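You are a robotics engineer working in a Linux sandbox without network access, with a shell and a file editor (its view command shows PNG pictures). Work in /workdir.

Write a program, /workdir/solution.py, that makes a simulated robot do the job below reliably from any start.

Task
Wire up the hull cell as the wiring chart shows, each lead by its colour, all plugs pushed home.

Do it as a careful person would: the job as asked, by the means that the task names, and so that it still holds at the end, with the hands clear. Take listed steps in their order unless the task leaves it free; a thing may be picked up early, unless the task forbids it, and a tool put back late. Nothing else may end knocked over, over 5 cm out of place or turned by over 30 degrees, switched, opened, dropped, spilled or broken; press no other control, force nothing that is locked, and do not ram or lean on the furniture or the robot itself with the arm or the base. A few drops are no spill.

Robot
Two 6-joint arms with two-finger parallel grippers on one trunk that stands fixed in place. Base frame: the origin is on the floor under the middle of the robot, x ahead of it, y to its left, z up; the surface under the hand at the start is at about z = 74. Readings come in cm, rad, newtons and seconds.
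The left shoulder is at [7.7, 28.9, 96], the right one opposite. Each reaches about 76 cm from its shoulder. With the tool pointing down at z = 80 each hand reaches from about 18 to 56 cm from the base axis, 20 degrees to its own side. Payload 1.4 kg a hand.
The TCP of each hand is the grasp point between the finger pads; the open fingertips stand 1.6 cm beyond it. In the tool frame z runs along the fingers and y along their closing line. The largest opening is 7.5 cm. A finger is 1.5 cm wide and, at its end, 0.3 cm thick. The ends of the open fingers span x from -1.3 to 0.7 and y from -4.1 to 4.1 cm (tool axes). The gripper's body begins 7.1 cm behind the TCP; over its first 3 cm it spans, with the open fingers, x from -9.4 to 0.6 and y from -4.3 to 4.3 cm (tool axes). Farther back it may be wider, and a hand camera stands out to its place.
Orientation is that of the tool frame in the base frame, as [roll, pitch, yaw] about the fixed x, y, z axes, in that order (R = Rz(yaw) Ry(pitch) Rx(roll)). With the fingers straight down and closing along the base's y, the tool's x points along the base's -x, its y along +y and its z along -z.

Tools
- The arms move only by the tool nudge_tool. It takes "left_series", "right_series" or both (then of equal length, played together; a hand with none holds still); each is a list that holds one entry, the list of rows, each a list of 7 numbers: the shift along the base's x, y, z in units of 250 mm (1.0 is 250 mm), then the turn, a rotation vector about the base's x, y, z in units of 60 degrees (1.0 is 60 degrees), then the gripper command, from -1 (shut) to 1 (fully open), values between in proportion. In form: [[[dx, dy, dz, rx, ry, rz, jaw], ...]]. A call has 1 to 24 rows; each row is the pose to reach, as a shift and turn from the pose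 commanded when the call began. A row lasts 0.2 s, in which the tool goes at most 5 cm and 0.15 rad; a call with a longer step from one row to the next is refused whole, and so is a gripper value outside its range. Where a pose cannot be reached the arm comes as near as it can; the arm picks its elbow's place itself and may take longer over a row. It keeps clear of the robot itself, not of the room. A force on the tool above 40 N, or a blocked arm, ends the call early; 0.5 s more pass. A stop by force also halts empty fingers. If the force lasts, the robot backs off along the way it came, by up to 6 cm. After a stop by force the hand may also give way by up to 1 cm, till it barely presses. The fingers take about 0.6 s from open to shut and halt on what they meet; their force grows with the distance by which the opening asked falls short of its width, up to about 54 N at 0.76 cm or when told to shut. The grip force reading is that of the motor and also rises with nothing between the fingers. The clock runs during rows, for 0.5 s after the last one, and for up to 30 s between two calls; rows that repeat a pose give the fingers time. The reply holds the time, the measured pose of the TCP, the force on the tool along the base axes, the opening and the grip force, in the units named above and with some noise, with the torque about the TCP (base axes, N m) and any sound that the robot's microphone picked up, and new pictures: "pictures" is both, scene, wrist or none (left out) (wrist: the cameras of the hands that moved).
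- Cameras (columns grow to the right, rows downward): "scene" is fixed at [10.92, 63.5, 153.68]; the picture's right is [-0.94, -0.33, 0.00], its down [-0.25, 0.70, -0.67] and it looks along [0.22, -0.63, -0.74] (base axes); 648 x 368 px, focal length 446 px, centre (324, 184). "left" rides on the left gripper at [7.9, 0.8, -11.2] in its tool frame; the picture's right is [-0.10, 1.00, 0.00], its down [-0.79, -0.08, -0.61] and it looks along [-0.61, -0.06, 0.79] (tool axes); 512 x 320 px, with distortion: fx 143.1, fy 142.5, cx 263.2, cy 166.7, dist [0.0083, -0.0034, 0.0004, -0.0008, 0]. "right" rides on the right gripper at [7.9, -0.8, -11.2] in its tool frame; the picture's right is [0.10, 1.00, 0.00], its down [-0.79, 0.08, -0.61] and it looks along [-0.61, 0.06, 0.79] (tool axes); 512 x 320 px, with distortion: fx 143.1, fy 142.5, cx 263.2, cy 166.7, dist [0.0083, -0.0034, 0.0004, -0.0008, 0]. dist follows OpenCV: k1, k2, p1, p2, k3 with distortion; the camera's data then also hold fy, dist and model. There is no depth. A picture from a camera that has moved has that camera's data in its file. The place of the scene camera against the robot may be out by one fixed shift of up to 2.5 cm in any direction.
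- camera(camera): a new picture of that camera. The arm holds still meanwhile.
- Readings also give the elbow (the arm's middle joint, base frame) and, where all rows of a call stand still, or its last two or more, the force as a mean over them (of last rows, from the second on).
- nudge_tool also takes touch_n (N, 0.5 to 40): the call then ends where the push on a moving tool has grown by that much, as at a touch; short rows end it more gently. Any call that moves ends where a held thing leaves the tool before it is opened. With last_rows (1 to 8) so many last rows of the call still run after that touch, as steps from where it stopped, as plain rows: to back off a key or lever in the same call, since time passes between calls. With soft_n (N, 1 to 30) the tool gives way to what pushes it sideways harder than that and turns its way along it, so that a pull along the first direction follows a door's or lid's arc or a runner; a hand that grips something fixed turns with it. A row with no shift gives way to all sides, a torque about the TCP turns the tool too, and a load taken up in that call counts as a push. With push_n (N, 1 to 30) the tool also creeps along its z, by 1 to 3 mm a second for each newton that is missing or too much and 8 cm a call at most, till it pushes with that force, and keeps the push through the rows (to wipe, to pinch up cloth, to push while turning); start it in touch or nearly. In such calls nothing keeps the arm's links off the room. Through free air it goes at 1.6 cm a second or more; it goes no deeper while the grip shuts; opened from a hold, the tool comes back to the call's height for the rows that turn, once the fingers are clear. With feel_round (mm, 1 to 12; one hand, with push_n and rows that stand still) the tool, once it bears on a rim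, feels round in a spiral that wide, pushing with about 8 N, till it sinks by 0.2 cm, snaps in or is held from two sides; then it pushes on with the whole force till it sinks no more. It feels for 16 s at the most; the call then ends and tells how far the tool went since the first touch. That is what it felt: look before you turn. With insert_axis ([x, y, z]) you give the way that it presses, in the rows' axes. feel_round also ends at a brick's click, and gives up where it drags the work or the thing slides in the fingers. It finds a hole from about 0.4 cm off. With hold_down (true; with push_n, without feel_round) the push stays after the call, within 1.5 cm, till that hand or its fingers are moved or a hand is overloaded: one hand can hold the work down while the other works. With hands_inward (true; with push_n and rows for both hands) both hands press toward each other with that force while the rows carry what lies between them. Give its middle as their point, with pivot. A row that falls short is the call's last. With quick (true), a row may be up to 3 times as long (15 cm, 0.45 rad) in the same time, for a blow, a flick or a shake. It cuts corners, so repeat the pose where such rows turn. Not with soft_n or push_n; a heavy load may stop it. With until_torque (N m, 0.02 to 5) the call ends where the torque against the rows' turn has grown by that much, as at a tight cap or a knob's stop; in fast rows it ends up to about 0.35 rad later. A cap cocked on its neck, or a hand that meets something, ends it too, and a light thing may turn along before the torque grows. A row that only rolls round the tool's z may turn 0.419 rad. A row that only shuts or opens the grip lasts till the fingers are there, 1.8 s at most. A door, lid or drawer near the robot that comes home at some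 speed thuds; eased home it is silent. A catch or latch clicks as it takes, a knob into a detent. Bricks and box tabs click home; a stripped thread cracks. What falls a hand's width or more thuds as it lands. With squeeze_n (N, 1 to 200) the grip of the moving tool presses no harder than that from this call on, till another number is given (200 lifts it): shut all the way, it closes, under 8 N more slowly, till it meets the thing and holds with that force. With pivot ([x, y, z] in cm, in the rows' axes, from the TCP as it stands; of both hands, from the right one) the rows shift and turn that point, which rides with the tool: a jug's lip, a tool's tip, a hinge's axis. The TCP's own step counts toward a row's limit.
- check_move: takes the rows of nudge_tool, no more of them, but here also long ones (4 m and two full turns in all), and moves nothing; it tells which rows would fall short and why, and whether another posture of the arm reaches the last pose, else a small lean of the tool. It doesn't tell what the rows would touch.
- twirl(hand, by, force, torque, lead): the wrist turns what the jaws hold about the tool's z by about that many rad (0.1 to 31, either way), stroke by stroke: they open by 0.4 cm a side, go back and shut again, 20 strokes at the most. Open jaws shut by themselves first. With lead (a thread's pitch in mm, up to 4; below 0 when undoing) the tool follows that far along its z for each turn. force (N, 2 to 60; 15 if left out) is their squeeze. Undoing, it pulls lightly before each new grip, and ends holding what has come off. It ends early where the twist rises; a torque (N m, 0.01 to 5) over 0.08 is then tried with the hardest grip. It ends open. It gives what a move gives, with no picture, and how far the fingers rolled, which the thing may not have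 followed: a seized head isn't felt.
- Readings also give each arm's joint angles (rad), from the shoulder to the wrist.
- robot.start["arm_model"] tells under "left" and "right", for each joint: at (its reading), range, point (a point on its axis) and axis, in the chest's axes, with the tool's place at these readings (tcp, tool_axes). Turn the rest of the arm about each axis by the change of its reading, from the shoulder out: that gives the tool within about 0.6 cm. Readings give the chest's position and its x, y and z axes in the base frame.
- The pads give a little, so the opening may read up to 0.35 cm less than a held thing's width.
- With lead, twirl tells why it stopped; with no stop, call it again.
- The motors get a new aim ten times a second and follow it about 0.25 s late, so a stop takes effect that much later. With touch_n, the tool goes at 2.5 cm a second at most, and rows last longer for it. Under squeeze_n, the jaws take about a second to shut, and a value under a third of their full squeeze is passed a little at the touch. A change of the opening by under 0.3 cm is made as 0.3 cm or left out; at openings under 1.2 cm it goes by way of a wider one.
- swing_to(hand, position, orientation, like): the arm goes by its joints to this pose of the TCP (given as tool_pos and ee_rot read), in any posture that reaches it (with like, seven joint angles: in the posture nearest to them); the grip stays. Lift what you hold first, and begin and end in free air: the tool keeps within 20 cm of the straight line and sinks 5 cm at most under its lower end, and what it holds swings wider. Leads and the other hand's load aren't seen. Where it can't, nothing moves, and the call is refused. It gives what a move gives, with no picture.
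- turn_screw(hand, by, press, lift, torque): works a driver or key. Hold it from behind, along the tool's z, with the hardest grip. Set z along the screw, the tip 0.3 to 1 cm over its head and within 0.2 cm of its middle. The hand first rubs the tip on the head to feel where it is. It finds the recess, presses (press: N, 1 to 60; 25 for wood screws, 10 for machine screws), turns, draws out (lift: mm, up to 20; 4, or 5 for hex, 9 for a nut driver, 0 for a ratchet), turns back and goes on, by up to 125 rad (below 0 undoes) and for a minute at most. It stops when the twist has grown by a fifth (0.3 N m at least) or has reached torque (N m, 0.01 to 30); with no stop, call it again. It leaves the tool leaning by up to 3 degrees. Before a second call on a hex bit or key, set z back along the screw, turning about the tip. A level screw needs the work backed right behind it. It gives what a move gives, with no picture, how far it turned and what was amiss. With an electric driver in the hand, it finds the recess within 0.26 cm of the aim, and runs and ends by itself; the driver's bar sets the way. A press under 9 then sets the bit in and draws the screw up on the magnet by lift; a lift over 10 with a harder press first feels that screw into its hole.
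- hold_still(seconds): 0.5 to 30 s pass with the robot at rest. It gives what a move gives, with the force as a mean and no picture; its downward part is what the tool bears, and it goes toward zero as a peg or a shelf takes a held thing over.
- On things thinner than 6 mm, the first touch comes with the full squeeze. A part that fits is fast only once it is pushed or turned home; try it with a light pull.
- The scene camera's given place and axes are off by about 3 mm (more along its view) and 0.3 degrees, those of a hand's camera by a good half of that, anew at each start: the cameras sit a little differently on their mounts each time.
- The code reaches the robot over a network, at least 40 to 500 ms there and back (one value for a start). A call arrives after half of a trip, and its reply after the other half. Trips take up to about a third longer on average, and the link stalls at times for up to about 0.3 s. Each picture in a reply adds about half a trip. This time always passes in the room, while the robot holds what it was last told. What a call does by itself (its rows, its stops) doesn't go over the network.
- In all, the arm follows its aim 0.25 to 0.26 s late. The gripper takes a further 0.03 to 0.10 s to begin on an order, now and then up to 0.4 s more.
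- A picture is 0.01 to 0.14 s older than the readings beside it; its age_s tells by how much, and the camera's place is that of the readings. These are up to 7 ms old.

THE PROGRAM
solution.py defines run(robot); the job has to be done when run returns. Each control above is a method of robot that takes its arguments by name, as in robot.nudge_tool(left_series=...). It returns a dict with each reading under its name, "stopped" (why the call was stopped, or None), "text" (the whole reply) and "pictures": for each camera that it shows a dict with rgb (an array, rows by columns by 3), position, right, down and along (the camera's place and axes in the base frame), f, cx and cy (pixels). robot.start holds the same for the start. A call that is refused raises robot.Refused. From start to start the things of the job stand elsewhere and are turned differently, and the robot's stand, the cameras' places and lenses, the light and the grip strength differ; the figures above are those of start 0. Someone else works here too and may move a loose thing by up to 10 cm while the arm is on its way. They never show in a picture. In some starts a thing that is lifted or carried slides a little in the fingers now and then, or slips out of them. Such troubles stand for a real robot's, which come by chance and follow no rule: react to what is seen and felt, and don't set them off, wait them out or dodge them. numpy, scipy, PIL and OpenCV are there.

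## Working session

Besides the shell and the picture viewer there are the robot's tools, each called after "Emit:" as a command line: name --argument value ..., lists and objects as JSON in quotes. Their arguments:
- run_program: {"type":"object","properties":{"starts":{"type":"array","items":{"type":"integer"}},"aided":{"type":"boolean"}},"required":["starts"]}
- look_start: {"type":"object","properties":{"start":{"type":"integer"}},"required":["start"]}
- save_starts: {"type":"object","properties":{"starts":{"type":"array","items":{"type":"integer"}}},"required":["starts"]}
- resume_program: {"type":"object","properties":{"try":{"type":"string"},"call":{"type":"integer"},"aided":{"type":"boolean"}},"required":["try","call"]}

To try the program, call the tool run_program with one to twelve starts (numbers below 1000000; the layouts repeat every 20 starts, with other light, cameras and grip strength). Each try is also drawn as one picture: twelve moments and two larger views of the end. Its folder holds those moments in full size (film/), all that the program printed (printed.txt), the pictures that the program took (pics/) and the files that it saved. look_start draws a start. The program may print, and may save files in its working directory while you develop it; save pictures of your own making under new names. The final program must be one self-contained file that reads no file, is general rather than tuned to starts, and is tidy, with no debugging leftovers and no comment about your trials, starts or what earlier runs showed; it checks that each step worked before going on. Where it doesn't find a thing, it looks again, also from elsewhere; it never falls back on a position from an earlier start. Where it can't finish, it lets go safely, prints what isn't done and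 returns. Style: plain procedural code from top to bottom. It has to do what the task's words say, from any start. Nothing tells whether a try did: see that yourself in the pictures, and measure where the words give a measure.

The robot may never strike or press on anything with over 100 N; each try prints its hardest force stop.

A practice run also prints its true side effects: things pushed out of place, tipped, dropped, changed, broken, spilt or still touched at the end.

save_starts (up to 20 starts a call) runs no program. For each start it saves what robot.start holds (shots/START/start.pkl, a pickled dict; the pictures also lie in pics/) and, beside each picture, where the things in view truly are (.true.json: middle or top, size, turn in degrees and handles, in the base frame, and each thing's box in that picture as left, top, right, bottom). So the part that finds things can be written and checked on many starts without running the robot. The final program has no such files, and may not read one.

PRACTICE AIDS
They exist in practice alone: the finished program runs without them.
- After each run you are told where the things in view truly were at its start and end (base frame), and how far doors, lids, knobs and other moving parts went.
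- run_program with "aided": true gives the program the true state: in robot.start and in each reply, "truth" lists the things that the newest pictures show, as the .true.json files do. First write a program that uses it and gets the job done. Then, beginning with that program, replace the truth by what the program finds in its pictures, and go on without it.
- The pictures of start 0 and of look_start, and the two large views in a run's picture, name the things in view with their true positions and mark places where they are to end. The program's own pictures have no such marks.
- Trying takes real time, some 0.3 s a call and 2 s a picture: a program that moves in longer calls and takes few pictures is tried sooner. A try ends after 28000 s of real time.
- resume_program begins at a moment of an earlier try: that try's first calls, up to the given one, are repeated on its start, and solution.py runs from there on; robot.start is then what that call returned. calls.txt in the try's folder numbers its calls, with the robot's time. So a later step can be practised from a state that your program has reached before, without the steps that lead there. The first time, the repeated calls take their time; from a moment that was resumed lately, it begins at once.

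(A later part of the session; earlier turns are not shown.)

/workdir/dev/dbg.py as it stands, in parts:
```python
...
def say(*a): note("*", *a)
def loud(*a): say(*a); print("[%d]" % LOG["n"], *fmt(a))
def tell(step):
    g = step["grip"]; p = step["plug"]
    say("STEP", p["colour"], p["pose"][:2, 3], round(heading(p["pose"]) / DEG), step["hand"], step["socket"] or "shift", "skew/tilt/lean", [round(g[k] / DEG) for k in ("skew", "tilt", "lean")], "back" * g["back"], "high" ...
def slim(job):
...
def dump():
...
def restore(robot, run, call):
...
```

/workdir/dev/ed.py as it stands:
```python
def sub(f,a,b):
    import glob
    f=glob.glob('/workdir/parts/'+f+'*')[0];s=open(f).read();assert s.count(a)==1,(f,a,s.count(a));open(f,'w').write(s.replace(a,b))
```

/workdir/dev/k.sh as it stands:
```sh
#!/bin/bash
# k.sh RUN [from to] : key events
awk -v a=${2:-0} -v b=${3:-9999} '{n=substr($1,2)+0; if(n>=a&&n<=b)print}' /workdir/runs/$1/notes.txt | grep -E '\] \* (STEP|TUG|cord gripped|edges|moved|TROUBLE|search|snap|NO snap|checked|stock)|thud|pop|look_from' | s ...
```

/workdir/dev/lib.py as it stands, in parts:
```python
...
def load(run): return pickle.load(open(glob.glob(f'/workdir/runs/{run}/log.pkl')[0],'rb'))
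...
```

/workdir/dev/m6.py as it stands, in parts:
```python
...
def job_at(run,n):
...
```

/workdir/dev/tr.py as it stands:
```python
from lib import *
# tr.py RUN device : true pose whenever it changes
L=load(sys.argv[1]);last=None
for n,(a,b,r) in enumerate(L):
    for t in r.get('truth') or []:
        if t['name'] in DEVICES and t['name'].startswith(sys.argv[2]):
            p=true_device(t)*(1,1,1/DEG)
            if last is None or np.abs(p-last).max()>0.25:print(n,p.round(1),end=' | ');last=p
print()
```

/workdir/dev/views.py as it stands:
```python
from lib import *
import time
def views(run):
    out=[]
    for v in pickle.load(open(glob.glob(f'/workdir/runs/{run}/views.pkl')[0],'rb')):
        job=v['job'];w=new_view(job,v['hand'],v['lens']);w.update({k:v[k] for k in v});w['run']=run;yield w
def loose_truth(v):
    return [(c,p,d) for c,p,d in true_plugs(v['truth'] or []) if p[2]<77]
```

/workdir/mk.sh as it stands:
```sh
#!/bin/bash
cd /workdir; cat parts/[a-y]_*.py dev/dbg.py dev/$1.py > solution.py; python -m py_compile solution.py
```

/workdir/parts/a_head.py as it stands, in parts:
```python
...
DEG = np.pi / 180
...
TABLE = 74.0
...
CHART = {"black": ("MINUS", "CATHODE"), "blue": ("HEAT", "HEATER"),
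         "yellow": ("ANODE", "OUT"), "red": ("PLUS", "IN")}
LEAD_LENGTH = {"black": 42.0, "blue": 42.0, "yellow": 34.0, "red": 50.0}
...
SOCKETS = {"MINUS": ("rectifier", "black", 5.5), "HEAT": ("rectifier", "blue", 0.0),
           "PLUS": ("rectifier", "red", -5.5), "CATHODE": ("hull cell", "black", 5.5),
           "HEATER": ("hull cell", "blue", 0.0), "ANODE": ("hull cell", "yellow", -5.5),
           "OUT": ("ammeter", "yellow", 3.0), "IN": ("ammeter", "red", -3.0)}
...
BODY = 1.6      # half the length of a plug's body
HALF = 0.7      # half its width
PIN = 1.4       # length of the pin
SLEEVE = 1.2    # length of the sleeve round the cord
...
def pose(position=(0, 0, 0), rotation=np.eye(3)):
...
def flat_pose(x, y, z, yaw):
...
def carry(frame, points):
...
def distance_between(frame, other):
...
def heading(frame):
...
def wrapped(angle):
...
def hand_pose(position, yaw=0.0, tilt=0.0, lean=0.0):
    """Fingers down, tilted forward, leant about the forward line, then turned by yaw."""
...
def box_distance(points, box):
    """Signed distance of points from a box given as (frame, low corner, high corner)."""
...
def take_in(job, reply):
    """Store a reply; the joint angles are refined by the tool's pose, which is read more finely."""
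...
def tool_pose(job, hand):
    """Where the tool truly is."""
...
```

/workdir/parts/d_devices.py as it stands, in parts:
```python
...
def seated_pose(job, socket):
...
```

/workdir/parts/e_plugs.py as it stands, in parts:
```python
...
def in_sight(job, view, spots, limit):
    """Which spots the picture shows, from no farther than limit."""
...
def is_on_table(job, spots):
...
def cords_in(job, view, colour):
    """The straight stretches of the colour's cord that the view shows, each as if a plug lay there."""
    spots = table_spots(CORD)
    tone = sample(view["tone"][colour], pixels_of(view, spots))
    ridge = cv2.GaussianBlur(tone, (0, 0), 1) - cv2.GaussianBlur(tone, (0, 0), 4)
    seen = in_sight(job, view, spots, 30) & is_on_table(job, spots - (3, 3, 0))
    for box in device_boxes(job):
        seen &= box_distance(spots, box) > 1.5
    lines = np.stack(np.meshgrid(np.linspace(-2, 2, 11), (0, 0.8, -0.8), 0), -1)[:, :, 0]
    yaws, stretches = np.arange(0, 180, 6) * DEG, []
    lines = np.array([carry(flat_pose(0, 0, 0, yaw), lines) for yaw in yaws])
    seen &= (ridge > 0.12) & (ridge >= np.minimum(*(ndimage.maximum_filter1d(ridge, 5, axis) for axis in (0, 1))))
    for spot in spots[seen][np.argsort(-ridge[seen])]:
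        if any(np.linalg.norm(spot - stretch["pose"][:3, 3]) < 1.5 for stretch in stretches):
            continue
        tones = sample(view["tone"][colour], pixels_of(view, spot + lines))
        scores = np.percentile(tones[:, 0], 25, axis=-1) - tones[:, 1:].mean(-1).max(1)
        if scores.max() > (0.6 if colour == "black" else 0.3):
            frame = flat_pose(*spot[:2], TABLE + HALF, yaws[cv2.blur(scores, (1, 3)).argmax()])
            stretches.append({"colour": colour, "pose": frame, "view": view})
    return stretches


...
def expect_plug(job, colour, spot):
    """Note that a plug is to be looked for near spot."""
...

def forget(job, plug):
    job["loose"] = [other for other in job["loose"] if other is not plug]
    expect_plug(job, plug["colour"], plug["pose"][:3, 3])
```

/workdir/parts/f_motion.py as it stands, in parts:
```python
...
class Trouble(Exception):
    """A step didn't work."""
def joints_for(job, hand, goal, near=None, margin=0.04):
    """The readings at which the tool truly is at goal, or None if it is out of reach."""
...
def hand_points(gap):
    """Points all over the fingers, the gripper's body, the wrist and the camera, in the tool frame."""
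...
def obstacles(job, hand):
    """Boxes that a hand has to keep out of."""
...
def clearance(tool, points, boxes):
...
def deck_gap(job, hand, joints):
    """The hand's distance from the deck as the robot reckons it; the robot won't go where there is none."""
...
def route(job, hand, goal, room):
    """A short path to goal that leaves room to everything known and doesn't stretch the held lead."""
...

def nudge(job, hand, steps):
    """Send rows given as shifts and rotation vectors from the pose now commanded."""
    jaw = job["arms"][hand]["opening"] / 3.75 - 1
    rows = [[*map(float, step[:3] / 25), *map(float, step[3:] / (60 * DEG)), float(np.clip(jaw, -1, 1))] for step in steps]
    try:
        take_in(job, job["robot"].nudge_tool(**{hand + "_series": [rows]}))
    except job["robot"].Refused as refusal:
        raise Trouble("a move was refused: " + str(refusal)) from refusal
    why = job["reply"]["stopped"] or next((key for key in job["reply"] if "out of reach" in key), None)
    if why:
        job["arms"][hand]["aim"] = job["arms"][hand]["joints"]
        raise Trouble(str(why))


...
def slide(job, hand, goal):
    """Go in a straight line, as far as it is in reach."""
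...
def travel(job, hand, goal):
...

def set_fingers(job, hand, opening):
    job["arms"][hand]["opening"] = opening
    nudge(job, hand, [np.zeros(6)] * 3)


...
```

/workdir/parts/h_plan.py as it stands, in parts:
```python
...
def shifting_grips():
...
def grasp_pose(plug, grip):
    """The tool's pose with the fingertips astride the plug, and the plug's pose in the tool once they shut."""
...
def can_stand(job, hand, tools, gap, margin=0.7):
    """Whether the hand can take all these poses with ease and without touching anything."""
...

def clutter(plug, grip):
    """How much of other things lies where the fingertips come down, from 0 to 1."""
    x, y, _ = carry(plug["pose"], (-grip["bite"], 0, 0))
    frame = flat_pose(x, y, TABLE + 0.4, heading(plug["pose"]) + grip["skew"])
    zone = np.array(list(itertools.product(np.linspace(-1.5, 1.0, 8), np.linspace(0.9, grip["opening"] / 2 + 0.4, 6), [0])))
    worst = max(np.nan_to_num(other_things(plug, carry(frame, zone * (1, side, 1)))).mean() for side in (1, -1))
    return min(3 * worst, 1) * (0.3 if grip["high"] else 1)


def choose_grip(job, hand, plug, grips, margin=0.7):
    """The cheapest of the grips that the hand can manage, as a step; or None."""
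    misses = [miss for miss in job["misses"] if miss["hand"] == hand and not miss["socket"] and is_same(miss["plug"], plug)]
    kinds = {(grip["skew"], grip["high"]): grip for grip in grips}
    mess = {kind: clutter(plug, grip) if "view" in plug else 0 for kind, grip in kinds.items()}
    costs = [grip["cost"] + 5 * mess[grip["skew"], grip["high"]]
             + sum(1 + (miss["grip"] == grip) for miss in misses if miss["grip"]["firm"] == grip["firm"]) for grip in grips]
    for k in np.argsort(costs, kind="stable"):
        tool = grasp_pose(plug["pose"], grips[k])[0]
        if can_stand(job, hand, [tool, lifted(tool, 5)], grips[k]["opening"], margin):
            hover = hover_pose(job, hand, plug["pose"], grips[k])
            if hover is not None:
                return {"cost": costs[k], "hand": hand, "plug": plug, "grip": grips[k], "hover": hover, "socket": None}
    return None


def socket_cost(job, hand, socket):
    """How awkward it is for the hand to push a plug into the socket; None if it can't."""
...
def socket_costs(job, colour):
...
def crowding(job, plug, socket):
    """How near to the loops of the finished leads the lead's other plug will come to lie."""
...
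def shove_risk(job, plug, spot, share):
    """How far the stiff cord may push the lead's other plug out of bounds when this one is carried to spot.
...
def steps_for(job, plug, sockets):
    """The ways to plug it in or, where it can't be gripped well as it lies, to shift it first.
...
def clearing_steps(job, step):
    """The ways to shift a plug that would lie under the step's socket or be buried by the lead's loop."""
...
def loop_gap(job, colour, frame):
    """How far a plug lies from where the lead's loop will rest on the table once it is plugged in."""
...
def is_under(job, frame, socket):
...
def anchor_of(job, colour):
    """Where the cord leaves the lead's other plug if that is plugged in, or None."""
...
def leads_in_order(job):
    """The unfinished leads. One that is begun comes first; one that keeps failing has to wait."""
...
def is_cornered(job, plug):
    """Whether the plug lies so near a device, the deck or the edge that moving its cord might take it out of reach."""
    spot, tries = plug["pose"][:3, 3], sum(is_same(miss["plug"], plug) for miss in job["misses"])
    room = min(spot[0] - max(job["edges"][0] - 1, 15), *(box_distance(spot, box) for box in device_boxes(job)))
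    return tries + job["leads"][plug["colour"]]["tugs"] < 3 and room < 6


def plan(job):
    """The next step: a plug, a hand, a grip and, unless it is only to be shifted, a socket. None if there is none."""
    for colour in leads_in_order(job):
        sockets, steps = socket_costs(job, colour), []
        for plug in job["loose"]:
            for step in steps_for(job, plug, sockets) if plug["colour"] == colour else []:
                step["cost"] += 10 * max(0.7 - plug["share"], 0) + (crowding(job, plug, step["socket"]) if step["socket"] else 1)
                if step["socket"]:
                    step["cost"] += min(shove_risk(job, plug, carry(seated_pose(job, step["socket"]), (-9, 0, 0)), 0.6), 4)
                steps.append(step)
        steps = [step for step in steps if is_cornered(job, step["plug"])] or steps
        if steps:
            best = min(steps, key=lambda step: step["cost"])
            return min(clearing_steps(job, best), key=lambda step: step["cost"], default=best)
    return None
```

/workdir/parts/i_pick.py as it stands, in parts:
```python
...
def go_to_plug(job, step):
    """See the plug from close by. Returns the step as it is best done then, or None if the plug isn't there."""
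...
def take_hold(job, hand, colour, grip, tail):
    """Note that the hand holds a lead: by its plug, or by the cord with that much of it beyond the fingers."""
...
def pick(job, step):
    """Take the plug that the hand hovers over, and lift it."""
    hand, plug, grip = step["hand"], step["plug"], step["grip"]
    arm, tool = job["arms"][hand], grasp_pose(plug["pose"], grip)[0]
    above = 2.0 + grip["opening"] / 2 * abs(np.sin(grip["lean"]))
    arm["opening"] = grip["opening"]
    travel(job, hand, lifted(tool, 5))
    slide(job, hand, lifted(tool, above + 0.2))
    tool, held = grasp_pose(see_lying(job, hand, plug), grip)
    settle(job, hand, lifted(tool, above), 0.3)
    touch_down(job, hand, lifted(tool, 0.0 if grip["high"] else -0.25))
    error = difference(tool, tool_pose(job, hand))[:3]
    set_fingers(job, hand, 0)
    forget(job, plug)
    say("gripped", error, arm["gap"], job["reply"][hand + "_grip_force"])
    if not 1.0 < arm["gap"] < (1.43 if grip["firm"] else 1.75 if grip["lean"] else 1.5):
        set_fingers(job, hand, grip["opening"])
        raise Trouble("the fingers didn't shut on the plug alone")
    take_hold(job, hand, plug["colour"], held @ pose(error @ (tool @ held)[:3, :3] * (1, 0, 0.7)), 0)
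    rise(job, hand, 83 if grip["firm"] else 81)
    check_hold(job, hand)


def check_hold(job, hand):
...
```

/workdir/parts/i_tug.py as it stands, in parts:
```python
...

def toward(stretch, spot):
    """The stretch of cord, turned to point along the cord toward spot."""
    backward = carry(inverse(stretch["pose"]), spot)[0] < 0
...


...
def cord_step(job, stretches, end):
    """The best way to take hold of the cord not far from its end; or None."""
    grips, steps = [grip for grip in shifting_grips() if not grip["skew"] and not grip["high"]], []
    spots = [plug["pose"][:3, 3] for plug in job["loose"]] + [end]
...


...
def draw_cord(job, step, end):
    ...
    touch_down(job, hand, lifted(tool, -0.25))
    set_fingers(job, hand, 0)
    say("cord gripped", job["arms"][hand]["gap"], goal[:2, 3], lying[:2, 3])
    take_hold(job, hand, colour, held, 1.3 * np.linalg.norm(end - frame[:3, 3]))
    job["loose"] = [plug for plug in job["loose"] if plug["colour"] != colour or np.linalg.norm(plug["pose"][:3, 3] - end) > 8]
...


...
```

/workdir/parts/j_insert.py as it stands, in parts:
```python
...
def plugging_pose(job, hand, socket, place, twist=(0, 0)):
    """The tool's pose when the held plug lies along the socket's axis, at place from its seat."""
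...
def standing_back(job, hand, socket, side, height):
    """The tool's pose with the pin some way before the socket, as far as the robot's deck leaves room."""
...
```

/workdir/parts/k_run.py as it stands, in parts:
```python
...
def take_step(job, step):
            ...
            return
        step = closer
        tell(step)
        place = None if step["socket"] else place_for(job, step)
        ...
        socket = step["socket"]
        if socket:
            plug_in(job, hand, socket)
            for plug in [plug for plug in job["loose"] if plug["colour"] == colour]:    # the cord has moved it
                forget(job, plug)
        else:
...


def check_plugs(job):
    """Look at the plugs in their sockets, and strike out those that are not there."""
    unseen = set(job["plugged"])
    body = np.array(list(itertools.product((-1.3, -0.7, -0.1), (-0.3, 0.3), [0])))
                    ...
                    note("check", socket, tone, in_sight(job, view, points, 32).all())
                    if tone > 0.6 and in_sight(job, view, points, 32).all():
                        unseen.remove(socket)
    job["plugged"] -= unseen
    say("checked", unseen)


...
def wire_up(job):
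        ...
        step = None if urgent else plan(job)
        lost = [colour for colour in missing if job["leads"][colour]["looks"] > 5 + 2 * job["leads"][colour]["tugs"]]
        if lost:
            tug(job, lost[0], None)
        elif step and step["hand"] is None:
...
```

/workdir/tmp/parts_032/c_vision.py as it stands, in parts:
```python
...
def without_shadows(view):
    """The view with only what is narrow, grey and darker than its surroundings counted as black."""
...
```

```bash
cd /workdir && cp -r parts parts_035 && cd dev && cat > e40.py <<'E'
from ed import sub
# A. positive evidence only
sub('k','''    """Look at the plugs in their sockets, and strike out those that are not there."""
    unseen = set(job["plugged"])''','''    """Look at the plugs in their sockets, and strike out those that are seen not to be there."""
    unseen, empty = set(job["plugged"]), []''')
sub('k','''                    if tone > 0.6 and in_sight(job, view, points, 32).all():
                        unseen.remove(socket)
    job["plugged"] -= unseen
    say("checked", unseen)''','''                    if tone > 0.6 and in_sight(job, view, points, 40).all():
                        unseen.remove(socket)
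                    empty += [socket] * bool(tone < 0.4 and in_sight(job, view, points, 28).all())
    job["plugged"] -= {socket for socket in unseen if empty.count(socket) > 1}
    say("checked", unseen, empty)''')
# B. gentle close
sub('f','def nudge(job, hand, steps):','def nudge(job, hand, steps, **options):')
sub('f','''nudge_tool(**{hand + "_series": [rows]}))''','''nudge_tool(**{hand + "_series": [rows]}, **options))''')
sub('f','''def set_fingers(job, hand, opening):
    job["arms"][hand]["opening"] = opening
    nudge(job, hand, [np.zeros(6)] * 3)''','''def set_fingers(job, hand, opening, squeeze=200):
    job["arms"][hand]["opening"] = opening
    nudge(job, hand, [np.zeros(6)] * 3, squeeze_n=squeeze)''')
sub('i_pick','''    set_fingers(job, hand, 0)
    forget(job, plug)''','''    forget(job, plug)
    set_fingers(job, hand, 0, 10)    # gently first, since a hard pinch on two plugs flicks one away
    say("gently", arm["gap"], job["reply"][hand + "_grip_force"])
    if arm["gap"] < 2.2:
        set_fingers(job, hand, 0)''')
sub('i_pick','(1.43 if grip["firm"]','(1.46 if grip["firm"]')
sub('h','''def clutter(plug, grip):
    """How much of other things lies where the fingertips come down, from 0 to 1."""''','''def clutter(job, plug, grip):
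    """How much of other things lies where the fingertips come down: up to 1 for cords, more for another plug."""''')
sub('h','''    return min(3 * worst, 1) * (0.3 if grip["high"] else 1)
''','''    swept = (frame, (-2.2, -grip["opening"] / 2 - 0.9, -1), (1.7, grip["opening"] / 2 + 0.9, 1))
    axis = np.linspace((-BODY - SLEEVE, 0, 0), (BODY + PIN, 0, 0), 10)
    near = sum(box_distance(carry(other["pose"], axis), swept).min() < 0 for other in job["loose"]
               if other["colour"] != plug["colour"])
    return min(3 * worst, 1) * (0.3 if grip["high"] else 1) + 0.6 * near


def likeness(grip, other):
    """How much alike two grips are, from 0 to 1."""
    steps = {"skew": 25 * DEG, "lean": 15 * DEG, "tilt": 60 * DEG, "high": 0.55}
    return max(1 - sum(abs(grip[key] - other[key]) / step for key, step in steps.items()), 0)
''')
sub('h','clutter(plug, grip) if','clutter(job, plug, grip) if')
sub('h','''             + sum(1 + (miss["grip"] == grip) for miss in misses if miss["grip"]["firm"] == grip["firm"]) for grip in grips]''',
'''             + sum(1 + 2 * likeness(miss["grip"], grip) for miss in misses if miss["grip"]["firm"] == grip["firm"])
             for grip in grips]''')
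# C. hoist
sub('h','''    """The next step: a plug, a hand, a grip and, unless it is only to be shifted, a socket. None if there is none."""
    for colour in leads_in_order(job):
        sockets, steps = socket_costs(job, colour), []
        for plug in job["loose"]:
            for step in steps_for(job, plug, sockets) if plug["colour"] == colour else []:
                step["cost"] += 10 * max(0.7 - plug["share"], 0) + (crowding(job, plug, step["socket"]) if step["socket"] else 1)
                if step["socket"]:
                    step["cost"] += min(shove_risk(job, plug, carry(seated_pose(job, step["socket"]), (-9, 0, 0)), 0.6), 4)
                steps.append(step)
        steps = [step for step in steps if is_cornered(job, step["plug"])] or steps
        if steps:
            best = min(steps, key=lambda step: step["cost"])
            return min(clearing_steps(job, best), key=lambda step: step["cost"], default=best)
    return None
''','''    """The next step: a plug, a hand, a grip and, unless it is only to be shifted, a socket. None if there is none.

    A lead of which only one plug can be gripped is hoisted by that one, which brings the other into the open.
    """
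    for colour in leads_in_order(job):
        sockets = socket_costs(job, colour)
        steps = [step for plug in job["loose"] if plug["colour"] == colour for step in best_step(job, plug, sockets)]
        handy = [step for step in steps if step["hand"]]
        if steps:
            best = min([step for step in handy if is_cornered(job, step["plug"])] or handy or steps, key=lambda step: step["cost"])
            best["hoist"] = len(handy) < 2 and anchor_of(job, colour) is None
            return min(clearing_steps(job, best), key=lambda step: step["cost"], default=best)
    return None
''')
sub('h','''def plan(job):''','''def best_step(job, plug, sockets):
    """The best thing to do with a plug, counting what becomes of the lead's other plug; as a list of one or none."""
    steps = steps_for(job, plug, sockets)
    for step in steps:
        step["cost"] += 10 * max(0.7 - plug["share"], 0) + (crowding(job, plug, step["socket"]) if step["socket"] else 1)
        if step["socket"]:
            step["cost"] += min(shove_risk(job, plug, carry(seated_pose(job, step["socket"]), (-9, 0, 0)), 0.6), 4)
    return sorted(steps, key=lambda step: step["cost"])[:1]


def plan(job):''')
sub('h','''    return tries + job["leads"][plug["colour"]]["tugs"] < 3 and room < 6''','''    return tries < 3 and room < 6''')
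sub('i_tug','''def toward(stretch, spot):''','''def hanging_pose(job, hand, socket):
    """A pose of the hand from which the held lead hangs freely over a clear spot, a good way off the socket."""
    colour, shoulder = job["arms"][hand]["held"]["colour"], job["arms"][hand]["points"][0]

    def cost(frame):
        loops = sum(max(7 - loop_gap(job, other, frame), 0) for other in CHART if anchor_of(job, other) is not None)
        plugs = sum(max(9 - distance_between(frame, plug["pose"]), 0) for plug in job["loose"] if plug["colour"] != colour)
        slack = abs(LEAD_LENGTH[colour] - 4 - distance_between(frame, seated_pose(job, socket)))
        return loops + plugs + slack / 3 + abs(frame[0, 3] - 30) / 2 + 10 * any(is_under(job, frame, other) for other in SOCKETS)

    ys = np.arange(job["edges"][1] + 9, min(job["span"][1], 30), 3)
    frames = sorted((flat_pose(x, y, TABLE, 0) for x in (27, 30, 33) for y in ys), key=cost)
    for frame, tilt in itertools.product(frames, (90, 70, 110)):
        yaw = np.arctan2(*(frame[:3, 3] - shoulder)[1::-1])
        tool = hand_pose(carry(frame @ flat_pose(0, 0, 0, yaw), (3, 0, LEAD_LENGTH[colour] + 7)), yaw, tilt * DEG)
        if can_stand(job, hand, [tool], 2 * HALF):
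            return tool, frame[:3, 3]
    raise Trouble("there is no room to lift the lead")


def hoist(job, hand, socket):
    """Lift the held plug till the lead's other plug leaves the table; on the way to the socket it is let down again."""
    with contextlib.suppress(Trouble):    # the other plug can still be drawn out by its cord
        tool, spot = hanging_pose(job, hand, socket)
        say("HOIST", spot, tool[:3, 3])
        travel(job, hand, tool)
        take_in(job, job["robot"].hold_still(seconds=2))
        expect_plug(job, job["arms"][hand]["held"]["colour"], spot)
        job["loose"] = [plug for plug in job["loose"] if plug["colour"] != job["arms"][hand]["held"]["colour"]]
    check_hold(job, hand)


def toward(stretch, spot):''')
sub('i_tug','''if not grip["skew"] and not grip["high"]], []''','''if not grip["skew"] and not grip["high"] and abs(grip["lean"]) < 20 * DEG], []''')
sub('i_tug','''    take_hold(job, hand, colour, held''','''    if job["arms"][hand]["gap"] < 0.08:
        set_fingers(job, hand, grip["opening"])
        raise Trouble("the fingers missed the cord")
    take_hold(job, hand, colour, held''')
sub('k','''        step = closer
        tell(step)''','''        step = dict(closer, hoist=step.get("hoist"))
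        tell(job, step)''')
sub('k','''        if socket:
            plug_in''','''        if socket:
            if step["hoist"]:
                hoist(job, hand, socket)
            plug_in''')
sub('k','''            tell(step)
            take_step''','''            tell(job, step)
            take_step''')
sub('k','''        lost = [colour for colour in missing if job["leads"][colour]["looks"] > 5 + 2 * job["leads"][colour]["tugs"]]
''','''        lost = [colour for colour in missing if job["leads"][colour]["looks"] > 5 + 2 * job["leads"][colour]["tugs"]
                and not any(plug["colour"] == colour for plug in job["loose"])]
''')
sub('e','''    seen = in_sight(job, view, spots, 30) & is_on_table(job, spots - (3, 3, 0))''','''    seen = in_sight(job, view, spots, 30) & is_on_table(job, spots - (3, 3, 0)) & (spots[..., 1] < job["span"][1] + 3)''')
s=open('dbg.py').read().replace('def tell(step):','def tell(job, step):').replace('clutter(p, g)','clutter(job, p, g), "HOIST" * bool(step.get("hoist"))');open('dbg.py','w').write(s)
E
PYTHONPATH=. python e40.py && sed -i 's/STEP|TUG|/STEP|TUG|HOIST|/' k.sh && cd .. && ./mk.sh full && cd dev && cat m6.py lib.py | head -60; cat v4.py
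```

```text
from lib import *
say=note
def job_at(run,n):
    return [m[2] for m in pickle.load(open(f'/workdir/runs/{run}/marks.pkl','rb')) if m[0]==n][-1]
if __name__=='__main__':
  for n,hand,s in ((134,'left','MINUS'),(176,'left','CATHODE'),(193,'right','CATHODE')):
    job=job_at('032_start17',n);g=standing_back(job,hand,s,0,3);arm=job['arms'][hand]
    e=joints_for(job,hand,g,margin=0.02);held=arm['held']
    pts=hand_points(arm['opening']);B=obstacles(job,hand)
    print(n,tool_pose(job,hand)[:3,3],g[:3,3],e,'clear',[round(clearance(g,pts,[b]),1) for b in B],'deck',e is not None and deck_gap(job,hand,e),held['anchor'],held['range'],route(job,hand,g) is not None)
    for back in (6.4,5.5,4.7,4,3.4):
        t=plugging_pose(job,hand,s,(-back,0,3));j=joints_for(job,hand,t,margin=-0.1);print('   ',back,j,route(job,hand,t) is not None)
  print(arm['low'],arm['high'])
import glob,pickle,sys,types,numpy as np,cv2
np.set_printoptions(precision=2,suppress=True,linewidth=200)
src=''.join(open(f).read() for f in sorted(glob.glob('/workdir/parts/[a-y]_*.py')))
def note(*a):pass
exec(compile(src,'parts','exec'),globals())
def load(run): return pickle.load(open(glob.glob(f'/workdir/runs/{run}/log.pkl')[0],'rb'))
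def job_of(start): return new_job(types.SimpleNamespace(start=start))
def shot(i): return pickle.load(open(f'/workdir/shots/{i}/start.pkl','rb'))
def draw(view,polys,pts=(),box=None,s=5,size=50,gamma=.8):
    P=np.vstack(polys) if len(polys) else None
    if box is None:c=P.mean(0).astype(int);box=(c[0]-size,c[1]-size*3//4,c[0]+size,c[1]+size*3//4)
    x0,y0,x1,y1=box
    a=cv2.copyMakeBorder(view['lens']['rgb'][...,::-1].copy(),200,200,200,200,0)[y0+200:y1+200,x0+200:x1+200]
    a=cv2.resize((255*(a/255.)**gamma).astype(np.uint8),None,fx=s,fy=s,interpolation=cv2.INTER_CUBIC)
    for p in polys:cv2.polylines(a,[np.round(((p-[x0,y0]+.5)*s-.5)*8).astype(np.int32)],True,(0,255,0),1,cv2.LINE_AA,3)
    for p in pts:cv2.circle(a,tuple(np.round((p-[x0,y0]+.5)*s-.5).astype(int).tolist()),1,(255,0,255),-1)
    return np.ascontiguousarray(a[::-1,::-1])
def label(a,t):cv2.putText(a,t,(3,13),0,.45,(255,0,255),1);return a
def sheet(ims,cols,f='/workdir/tmp/a.png'):
    ims=list(ims)
    while len(ims)%cols:ims.append(ims[0]*0)
    cv2.imwrite(f,np.vstack([np.hstack(ims[i:i+cols]) for i in range(0,len(ims),cols)]))
from kin import things
FACE={'rectifier':8,'hull cell':6,'ammeter':5.5}
def true_device(t):
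    a=np.radians(t['yaw']+90);return np.array([t['centre'][0]-FACE[t['name']]*np.cos(a),t['centre'][1]-FACE[t['name']]*np.sin(a),wrapped(a)])
def true_plugs(T):
    out=[]
    for t in T:
        if 'plug' in t['name']:
            c=t['name'].split()[0];ld=[l for l in T if l['name']==c+' lead']
            if not ld:continue
            e=min(np.array(ld[0]['corners']),key=lambda e:np.linalg.norm(e-t['centre']));d=np.array(t['centre'])-e;d/=np.linalg.norm(d)
            out.append((c,np.array(t['centre'])-.1*d,d))
    return out
from views import *
import sys
run=sys.argv[1];L=load(run)
N=open(f'/workdir/runs/{run}/notes.txt').read().split('\n')
M=pickle.load(open(f'/workdir/runs/{run}/marks.pkl','rb'))
V={v['n']:v for v in pickle.load(open(f'/workdir/runs/{run}/views.pkl','rb'))}
for i,m in enumerate(M):
    if m[1]!='picked':continue
    st=[l for l in N if '* STEP' in l and int(l[1:l.index(']')])<=m[0]][-1]
    if 'shift' not in st:continue
    hand='left' if ' left ' in st else 'right';held=m[2]['arms'][hand]['held'];c=held['colour']
    # release call
    n=next((k for k in range(m[0],len(L)) if L[k][0]=='nudge_tool' and L[k][2][hand+'_finger_gap']>2),None)
    if n is None:continue
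    j=m[2];take_in(j,L[n][2]);f=tool_pose(j,hand)@held['grip'];g=held['from']@held['grip']
    k=min(x for x in V if x>n);T=[(p,d) for cc,p,d in true_plugs(V[k]['truth']) if cc==c and p[2]<77]
    if not T:continue
    p,d=min(T,key=lambda t:np.linalg.norm(t[0]-f[:3,3]))
    print(run[4:],m[0],c[:3],hand[0],'anch'*(held['anchor'] is not None),'from %.0f,%.0f,%.0f'%(*g[:2,3],heading(g)/DEG),'laid %.0f,%.0f,%.0f'%(*f[:2,3],heading(f)/DEG),'ended %.0f,%.0f,%.0f'%(*p[:2],np.degrees(np.arctan2(d[1],d[0]))))
```

```bash
cd /workdir/dev && cat > m7.py <<'E'
from m6 import *
for n,hand,s in ((143,'left','MINUS'),(158,'left','MINUS')):
    job=job_at('035_start17',n);g=standing_back(job,hand,s,0,3);arm=job['arms'][hand]
    e=joints_for(job,hand,g,margin=0.02);held=arm['held']
    pts=hand_points(arm['opening']);B=obstacles(job,hand)
    print(n,tool_pose(job,hand)[:3,3],g[:3,3],e,'clear',[round(clearance(g,pts,[b]),1) for b in B],'deck',e is not None and deck_gap(job,hand,e),route(job,hand,g,.2) is not None)
    for back in (6.4,5.5,4.7,4,3.4):
      for h in (3,-.5):
        t=plugging_pose(job,hand,s,(-back,0,h));j=joints_for(job,hand,t,margin=-0.1);print('   ',back,h,j,route(job,hand,t,.2) is not None, j is not None and round(deck_gap(job,hand,j),1))
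print(arm['low'],arm['high'], socket_cost(job,hand,s), socket_cost(job,'right',s))
E
python m7.py; python v4.py 035_start1
```

```text
143 [27.87 35.54 83.04] [32.73 22.79 82.07] [ 0.51 -0.06  2.79 -0.29  2.14  0.58] clear [np.float64(4.9), np.float64(14.2), np.float64(32.9), np.float64(4.2), np.float64(20.0), np.float64(0.0), np.float64(53.6)] deck 0.5949282150155568 False
    6.4 3 [ 0.62 -0.15  2.85 -0.19  2.21  0.69] False -2.3
    6.4 -0.5 [ 0.62  0.09  2.9  -0.48  2.21  0.69] False -1.0
    5.5 3 [ 0.58 -0.12  2.83 -0.23  2.19  0.65] False -1.4
    5.5 -0.5 [ 0.58  0.11  2.88 -0.51  2.19  0.65] False -1.0
    4.7 3 [ 0.55 -0.1   2.82 -0.25  2.17  0.62] False -0.7
    4.7 -0.5 [ 0.55  0.12  2.87 -0.52  2.17  0.62] False -0.6
    4 3 [ 0.53 -0.08  2.81 -0.27  2.16  0.6 ] False 0.0
    4 -0.5 [ 0.53  0.14  2.85 -0.54  2.16  0.6 ] False 0.0
    3.4 3 [ 0.51 -0.06  2.79 -0.29  2.14  0.58] False 0.6
    3.4 -0.5 [ 0.51  0.15  2.84 -0.55  2.14  0.58] False 0.6
158 [27.85 35.56 83.06] [32.84 22.82 82.08] [ 0.5  -0.06  2.78 -0.28  2.13  0.57] clear [np.float64(4.8), np.float64(14.1), np.float64(32.8), np.float64(4.2), np.float64(19.9), np.float64(0.1), np.float64(53.6)] deck 0.7120951679018503 False
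    6.4 3 [ 0.61 -0.15  2.84 -0.19  2.2   0.68] False -2.2
    6.4 -0.5 [ 0.61  0.08  2.89 -0.47  2.2   0.68] False -1.1
    5.5 3 [ 0.57 -0.12  2.83 -0.22  2.18  0.64] False -1.3
    5.5 -0.5 [ 0.57  0.1   2.88 -0.49  2.18  0.64] False -1.1
    4.7 3 [ 0.54 -0.1   2.81 -0.24  2.16  0.62] False -0.5
    4.7 -0.5 [ 0.54  0.12  2.86 -0.51  2.16  0.62] False -0.5
    4 3 [ 0.52 -0.08  2.8  -0.26  2.15  0.59] False 0.1
    4 -0.5 [ 0.52  0.14  2.84 -0.52  2.15  0.59] False 0.2
    3.4 3 [ 0.5  -0.06  2.78 -0.28  2.13  0.57] False 0.7
    3.4 -0.5 [ 0.5   0.15  2.83 -0.53  2.13  0.57] False 0.7
[-2.58 -1.54  0.03 -1.54  0.03 -2.06] [3.02 2.06 3.05 1.54 3.11 2.06] 1.5 None
start1 122 yel l  from 34,16,97 laid 29,21,97 ended 29,21,94
start1 236 red r anch from 31,-22,-114 laid 29,-15,-84 ended 26,-19,-141
start1 251 red r anch from 27,-18,-141 laid 29,-11,129 ended 27,-15,160
start1 283 red l anch from 28,-15,-175 laid 29,-21,-105 ended 28,-22,-132
start1 301 red r anch from 29,-21,-131 laid 29,-14,139 ended 27,-17,165
start1 316 red r anch from 27,-16,167 laid 29,-24,-103 ended 28,-25,-123
start1 331 red r anch from 29,-24,-122 laid 29,-18,-92 ended 26,-24,-126
start1 346 red r anch from 27,-23,-126 laid 29,-18,-66 ended 27,-24,-112
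start1 361 red r anch from 27,-24,-119 laid 32,-24,-88 ended 31,-26,-107
start1 377 yel r  from 39,-16,-70 laid 29,-18,-71 ended 29,-19,-92
start1 450 yel r anch from 33,-24,-137 laid 29,-21,-77 ended 28,-23,-126
start1 465 yel r anch from 29,-22,-126 laid 29,-18,-66 ended 28,-22,-114
start1 480 yel r anch from 28,-20,-114 laid 32,-24,-84 ended 31,-25,-88
```

```bash
cd /workdir/dev && sed -i "s/'anch'\*(held\['anchor'\] is not None)/'anch chord %.0f slack %.0f'%(np.degrees(np.arctan2(*(f[:3,3]-held['anchor'])[1::-1])),LEAD_LENGTH[c]-np.linalg.norm(f[:3,3]-held['anchor'])) if held['anchor'] is not None else ''/" v4.py && for r in ../runs/03[025]_*; do python v4.py $(basename $r) 2>/dev/null; done | grep anch | cut -c1-120
```

```text
start10 194 blu l anch chord 121 slack 4 from 23,24,69 laid 24,33,98 ended 26,32,96
start19 246 blu l anch chord 120 slack 13 from 38,28,48 laid 27,32,77 ended 27,32,70
start3 87 bla l anch chord 74 slack 11 from 50,46,81 laid 50,45,81 ended 50,46,68
start3 110 bla l anch chord 118 slack 28 from 50,45,70 laid 35,29,70 ended 32,28,114
start3 500 blu l anch chord 117 slack 23 from 40,23,113 laid 36,22,73 ended 31,28,134
start3 515 blu l anch chord 114 slack 20 from 32,27,134 laid 36,25,74 ended 34,29,105
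start5 314 red l anch chord -109 slack 8 from 24,-26,-114 laid 30,-25,-54 ended 30,-26,-75
start1 236 red r anch chord -125 slack 17 from 31,-22,-114 laid 29,-15,-84 ended 26,-19,-141
start1 251 red r anch chord -128 slack 20 from 27,-18,-141 laid 29,-11,129 ended 27,-15,160
start1 283 red l anch chord -119 slack 13 from 28,-15,-175 laid 29,-21,-105 ended 28,-22,-132
start1 301 red r anch chord -125 slack 18 from 29,-21,-131 laid 29,-14,139 ended 27,-17,165
start1 316 red r anch chord -118 slack 10 from 27,-16,167 laid 29,-24,-103 ended 28,-25,-123
start1 331 red r anch chord -122 slack 15 from 29,-24,-122 laid 29,-18,-92 ended 26,-24,-126
start1 346 red r anch chord -122 slack 15 from 27,-23,-126 laid 29,-18,-66 ended 27,-24,-112
start1 361 red r anch chord -113 slack 11 from 27,-24,-119 laid 32,-24,-88 ended 31,-26,-107
start1 450 yel r anch chord -148 slack 10 from 33,-24,-137 laid 29,-21,-77 ended 28,-23,-126
start1 465 yel r anch chord -155 slack 12 from 29,-22,-126 laid 29,-18,-66 ended 28,-22,-114
start1 480 yel r anch chord -138 slack 11 from 28,-20,-114 laid 32,-24,-84 ended 31,-25,-88
start12 304 red r anch chord -116 slack 10 from 22,-29,-65 laid 27,-26,-56 ended 28,-26,-57
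start17 268 yel r anch chord -131 slack 12 from 19,-23,-77 laid 23,-21,-77 ended 25,-22,-63
start4 321 red l anch chord 120 slack 8 from 31,21,94 laid 31,15,64 ended 29,15,70
start7 122 blu l anch chord 131 slack 23 from 37,24,45 laid 36,13,-15 ended 37,16,19
```

```bash
cd /workdir/dev && cat > e41.py <<'E'
from ed import sub
sub('j','(6.4, 5.5, 4.7, 4.0, 3.4)','(6.4, 5.5, 4.7, 4.0, 3.4, 2.9)')
sub('h','''    cost += 4 * shove_risk(job, plug, frame[:3, 3], 1)
''','''    cost += 4 * shove_risk(job, plug, frame[:3, 3], 1)
    if anchor is not None:    # a slack cord bends and pushes the plug about
        cost += max(LEAD_LENGTH[colour] - 11 - np.linalg.norm(frame[:3, 3] - anchor), 0) / 5
''')
sub('h','''def place_for(job, step):''','''def sprung_back(job, plug, frame):
    """The pose that a cord which is fast at its other end gives the plug when that is let go at frame."""
    anchor = anchor_of(job, plug["colour"])
    pulls = [] if anchor is None else [np.arctan2(*(frame[:3, 3] - anchor)[1::-1]), heading(plug["pose"])]
    return frame @ flat_pose(0, 0, 0, 0.3 * sum(wrapped(pull - heading(frame)) for pull in pulls))


def place_for(job, step):''')
sub('h','''{"colour": plug["colour"], "pose": frame}, sockets, 2.5)''','''{"colour": plug["colour"], "pose": sprung_back(job, plug, frame)}, sockets, 2.5)''')
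E
PYTHONPATH=. python e41.py; cat > m8.py <<'E'
from m6 import *
import time
from views import views
run=sys.argv[1]
V={v['n']:v for v in views(run)}
M=pickle.load(open(f'/workdir/runs/{run}/marks.pkl','rb'))
for n in map(int,sys.argv[2:]):
    job=[m for m in M if m[0]<=n and m[1]=='step'][-1][2]
    for p in job['loose']: p['view']=without_shadows(V[p['view']])
    t=time.time();st=plan(job)
    print(n,st['plug']['colour'],st['plug']['pose'][:2,3],round(heading(st['plug']['pose'])/DEG),st['hand'],st['socket'],round(st['cost'],1),st.get('hoist'),end=' ')
    if st['hand'] and not st['socket']:
        f=place_for(job,st)@grasp_pose(st['plug']['pose'],st['grip'])[1];print('->',f[:2,3],round(heading(f)/DEG),round(heading(sprung_back(job,st['plug'],f))/DEG),end='')
    print(' t',round(time.time()-t,1))
E
python m8.py 035_start1 236 251 283 301 331 346 450 465; python m8.py 035_start17 308; python m8.py 035_start2 296;  python m8.py 035_start0 217 277; python - <<'E'
from m6 import *
j=job_at('035_start1',236);print({s:seated_pose(j,s)[:2,3].round().tolist() for s in SOCKETS},j['edges'],j['span'],j['plugged'],[(p['colour'],p['pose'][:2,3].round().tolist()) for p in j['loose']])
E
```

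```text
236 red [ 30.83 -22.31] -113 right None 3.5 False -> [ 29.   -17.97] -53 -92 t 1.7
251 red [ 26.8  -17.87] -142 right None 4.5 False -> [ 41.   -23.97] -82 -106 t 3.7
283 red [ 27.79 -14.9 ] 165 left None 6.6 False -> [ 29.   -20.97] -105 -137 t 0.9
301 red [ 28.76 -21.82] -131 right None 7.0 False -> [ 29.   -14.97] -131 -129 t 2.4
331 red [ 28.86 -24.47] -122 right None 8.5 False -> [ 29.   -14.97] -32 -87 t 2.1
346 red [ 26.9  -23.32] -126 right None 9.6 False -> [ 32.   -23.97] -66 -99 t 1.7
450 yellow [ 32.13 -23.69] -137 right None 5.5 False -> [ 29.   -20.97] -137 -140 t 2.7
465 yellow [ 28.46 -22.21] -127 right None 6.6 False -> [ 35.   -23.97] -67 -105 t 2.3
308 red [24.07 36.3 ] 82 left PLUS 4.6 True  t 0.6
296 red [22.91 32.55] 79 right PLUS 4.9 True  t 0.6
217 yellow [ 22.26 -26.05] -85 left OUT 5.0 False  t 0.2
277 red [17.55 27.37] 91 None None 6.4 True  t 0.8
{'MINUS': [51.0, 23.0], 'HEAT': [52.0, 18.0], 'PLUS': [52.0, 12.0], 'CATHODE': [54.0, 2.0], 'HEATER': [54.0, -3.0], 'ANODE': [54.0, -9.0], 'OUT': [54.0, -18.0], 'IN': [52.0, -23.0]} [np.float64(24.0), np.float64(-38.0)] (np.float64(-23.97294201338701), np.float64(33.08808413511913)) {'CATHODE', 'MINUS', 'HEATER', 'PLUS', 'HEAT'} [('yellow', [36.0, -16.0]), ('yellow', [29.0, 22.0])]
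```

```bash
cd /workdir/dev && PYTHONPATH=. python - <<'E'
from ed import sub
sub('h','np.arange(max(right + 6, low), min(high, 33), 3)','np.arange(max(right + 6, low - 7), min(high, 33), 3)')
E
python m8.py 035_start1 236 251 283 301 346 450; ./k.sh 032_start3 0 125; grep mark ../runs/032_start3/notes.txt | head -6; python tr.py 032_start3 rec | head -8; cat x9.py x8.py 2>/dev/null | head -60
```

```text
236 red [ 30.83 -22.31] -113 right None 3.5 False -> [ 29.   -27.97] -83 -102 t 1.4
251 red [ 26.8  -17.87] -142 right None 4.5 False -> [ 29.   -12.97] -142 -138 t 4.3
283 red [ 27.79 -14.9 ] 165 left None 6.6 False -> [ 29.   -18.97] -135 -149 t 1.4
301 red [ 28.76 -21.82] -131 right None 7.0 False -> [ 29.   -27.97] -71 -102 t 2.4
346 red [ 26.9  -23.32] -126 right None 9.6 False -> [ 29.   -27.97] -66 -99 t 1.5
450 yellow [ 32.13 -23.69] -137 right None 5.5 False -> [ 35.   -27.97] -77 -110 t 2.5
[47] stock ['black', 'blue', 'yellow', 'red'] 6 [('black', [44.0, -1.0]), ('blue', [42.0, 30.0]), ('black', [51.0, 46.0]
[47] STEP black [44.2 -0.71] -98 left CATHODE [12, 46, 15] clutter 0.04 cost 1.94 share 1.00 r 30
[49] STEP black [44.27 -0.81] -97 left CATHODE [12, 46, 15] clutter 0.22 cost 2.83 share 0.98 r 21
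[69] snap True
[72] search ['black'] True
[76] STEP black [50.54 45.6 ] 80 left shift [0, 0, 0] cost 3.50 share 0.99 r 23
[79] STEP black [50.5 45.64] 82 left shift [0, 0, 0] cost 2.50 share 0.97 r 21
[89] TROUBLE the hand didn't get there
[98] STEP black [50.17 45.18] 68 left shift [0, 0, 0] high cost 6.05 share 0.96 r 22
[101] STEP black [50.15 45.15] 69 left shift [0, 0, 0] high cost 5.05 share 0.96 r 22
[116] STEP black [32.66 27.48] 114 left shift [0, 0, 0] cost 5.50 share 0.92 r 23
[118] search ['black', 'yellow'] True
[120] STEP black [32.77 26.82] 115 left shift [0, 0, 0] cost 5.50 share 0.91 r 23
[122] search ['black'] True
[124] STEP black [32.88 27.41] 114 left shift [0, 0, 0] cost 5.50 share 0.95 r 23
[47] mark step cpu 8
[57] mark picked cpu 9
[72] mark step cpu 10
[76] mark step cpu 11
[87] mark picked cpu 13
[98] mark step cpu 14
0 [46. 30.  7.] | 88 [43.8 23.9 30. ] | 

def run(robot):
    job = restore(robot, "027_start10", 31); job["sounds"] = []
    def pic(h): return job["robot"].camera(camera=h)["pictures"][h]
    def cam(p): return pose(p["position"], Rotation.from_matrix(np.array([p["right"], p["down"], p["along"]]).T).as_matrix())
    def flow(p, q):
        a, b = (cv2.cvtColor(x["rgb"], cv2.COLOR_RGB2GRAY) for x in (p, q)); m = np.full(a.shape, 255, np.uint8); m[130:, 180:340] = 0
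        P = cv2.goodFeaturesToTrack(a, 80, 0.02, 8, mask=m); Q, ok, _ = cv2.calcOpticalFlowPyrLK(a, b, P, None, maxLevel=4)
        d = (Q - P)[ok > 0]; e = difference(cam(q), cam(p))
        return "%5.1f%5.1f(%.2f)" % (*np.median(d, 0), np.linalg.norm(e[:3]))
    def test(h, goal, tag):
        try: park(job, OTHER[h]); rise(job, h); travel(job, h, goal)
        except Trouble as t: print(tag, t); return
        P = [pic(h)]; j = job["arms"][h]["joints"]; F = job["reply"][h + "_ft_force"]
        for s in (0.5, 0.5): take_in(job, job["robot"].hold_still(seconds=s)); P.append(pic(h))
        print(tag, h[0], j[1:4], np.round(F), *[flow(P[k], P[k + 1]) for k in range(2)])
    for h, x, y, z, yaw, tilt in (("left", 36, 10, 84, 0, 46), ("left", 42, -17, 83, -75, 30), ("left", 36, 0, 84, -40, 30), ("left", 36, -12, 84, -80, 14), ("left", 42, 24, 84, 90, 14), ("left", 40, 12, 82, 0, 46),
                                  ("left", 50, 45, 86, 70, 0), ("left", 40, 12, 82, 0, 46), ("left", 33, -21, 84, -80, 14), ("right", 40, -12, 82, 0, 46), ("right", 33, 21, 84, 80, 14), ("right", 40, -12, 82, 0, 46), ("right", 42, 17, 83, 75, 30)):
        test(h, hand_pose((x, y, z), yaw * DEG, tilt * DEG), "%d,%d" % (x, y))

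def true_plug(job, hand):
    r = job["robot"].camera(camera=hand); held = job["arms"][hand]["held"]; f = tool_pose(job, hand) @ held["grip"]; c = held["colour"]
    T = r["truth"]; t = min([t for t in T if t["name"] == c + " plug"], key=lambda t: np.linalg.norm(t["centre"] - f[:3, 3]))
    e = min(np.array([l for l in T if l["name"] == c + " lead"][0]["corners"]), key=lambda e: np.linalg.norm(e - t["centre"]))
    d = [x for x in T if x["name"] == "rectifier"]
    if d: LOG["dev"] = d[0]
    d = LOG["dev"]; a = np.radians(d["yaw"] + 90); F = flat_pose(d["centre"][0] - 8 * np.cos(a), d["centre"][1] - 8 * np.sin(a), 78.2, a)
    return t["tilt"] - 90, carry(inverse(F), t["centre"]) - (-1.5, SOCKETS[LOG["socket"]][2], 0), carry(inverse(F), e) - (-4.4, SOCKETS[LOG["socket"]][2], 0), d["centre"][:2]
def wrench_now(job, hand, socket):
    arm, r = job["arms"][hand], job["reply"]
    J = jacobian(arm, arm["joints"])[1]; J[:3] /= 100; tau = J.T @ np.r_[r[hand + "_ft_force"], r[hand + "_moment"]]
    return -np.linalg.solve(LOG["J"].T, tau)
def pin_jacobian(job, hand, socket):
    arm = job["arms"][hand]; T = tool_pose(job, hand); pin = carry(T @ arm["held"]["grip"], (BODY + 1.0, 0, 0))
    J = jacobian(arm, arm["joints"] + job["state"][arm_part(hand)][:6])[1]; J[:3] += np.cross(J[3:].T, pin - T[:3, 3]).T; J[:3] /= 100
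    R = seated_pose(job, socket)[:3, :3]; LOG["J"] = block_diag(R.T, R.T) @ J
def twist(job, hand, base, p, y):
    c = pose((BODY + 1.0, 0, 0)); job["arms"][hand]["held"]["grip"] = base @ c @ pose((0, 0, 0), turn((0, -p * DEG, -y * DEG))) @ inverse(c)
def rec(job, hand, socket, *a, pic=False):
    say("R", *a, "W", wrench_now(job, hand, socket), "pin", pin_place(job, hand, socket), "SNAP" * has_snapped(job), *(("true", *true_plug(job, hand)) if pic else ()))
def closed(job, hand, want, wiggle):
    arm = job["arms"][hand]; J = LOG["J"]
    middle = arm["aim"] + J.T @ (want - wrench_now(job, hand, None)) / STIFFNESS
    if wiggle:
        drive(job, hand, [middle + J.T @ (0, 0, 0, 0, wiggle * np.cos(a), wiggle * np.sin(a)) / STIFFNESS for a in np.arange(10) * 2 * np.pi / 5])
        if has_snapped(job): return
    shake(job, hand, middle, 6, 1)
def pull_out(job, hand, socket):
    for f in (0, 8, 12, 15, 18, 21, 24):
        closed(job, hand, np.array([-f, 0, -min(f / 3, 5), 0, 0, 0]), 0.4 * (f > 0)); rec(job, hand, socket, "pull", f)
        if f and wrench_now(job, hand, socket)[0] > -f + 5 and pin_place(job, hand, socket)[0] < -2.2: break
    job["arms"][hand]["droop"] *= 0.5
def run(robot):
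    job = new_job(Spy(robot))
    try:
        survey(job); search_table(job, ["blue", "red"]); job["loose"] = [p for p in job["loose"] if p["colour"] in ("red", "blue")]
        steps = [s for p in job["loose"] for s in steps_for(job, p, {k: v for k, v in socket_costs(job, p["colour"]).items() if SOCKETS[k[1]][0] == "rectifier"}) if s["socket"] and p["pose"][1, 0] > 0]
        step = go_to_plug(job, min(steps, key=lambda s: s["cost"])); tell(step); pick(job, step)
        hand, socket = step["hand"], step["socket"]; LOG["socket"] = socket; held = job["arms"][hand]["held"]
        rng = np.random.default_rng(int(abs(job["state"][18] * 1e3)))
```

```bash
cd /workdir && cat > dev/x12.py <<'E'

def show(job, tag):
    r = job["robot"].camera(camera="scene"); cv2.imwrite(f"s_{tag}.png", r["pictures"]["scene"]["rgb"][..., ::-1])
    print(tag, tool_pose(job, "left")[:3, 3].round(), job["reply"]["left_ft_force"], [(np.round(t["centre"], 1).tolist(), t["yaw"]) for t in r["truth"] if t["name"] in ("black plug", "rectifier")], job["sounds"][-2:])

def run(robot):
    job = restore(robot, "032_start3", 47); job["edges"] = [18, -23]
    try:
        show(job, "0")
        plug = max([p for p in job["loose"] if p["colour"] == "black"], key=lambda p: p["pose"][1, 3])
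        step = dict(choose_grip(job, "left", plug, shifting_grips()), sockets=socket_costs(job, "black"))
        step = go_to_plug(job, step); tell(job, step); pick(job, step); show(job, "1")
        start = tool_pose(job, "left")
        for k, goal in enumerate([(47.5, 43, 85), (45, 42, 89), (42, 40, 93), (40, 36, 97), (38, 28, 100), (35, 20, 100)]):
            slide(job, "left", pose(goal, start[:3, :3])); show(job, str(k + 2))
    except Exception: loud(traceback.format_exc()[-600:])
    finally: dump()
E
./mk.sh x12
```

```text
(no output)
```

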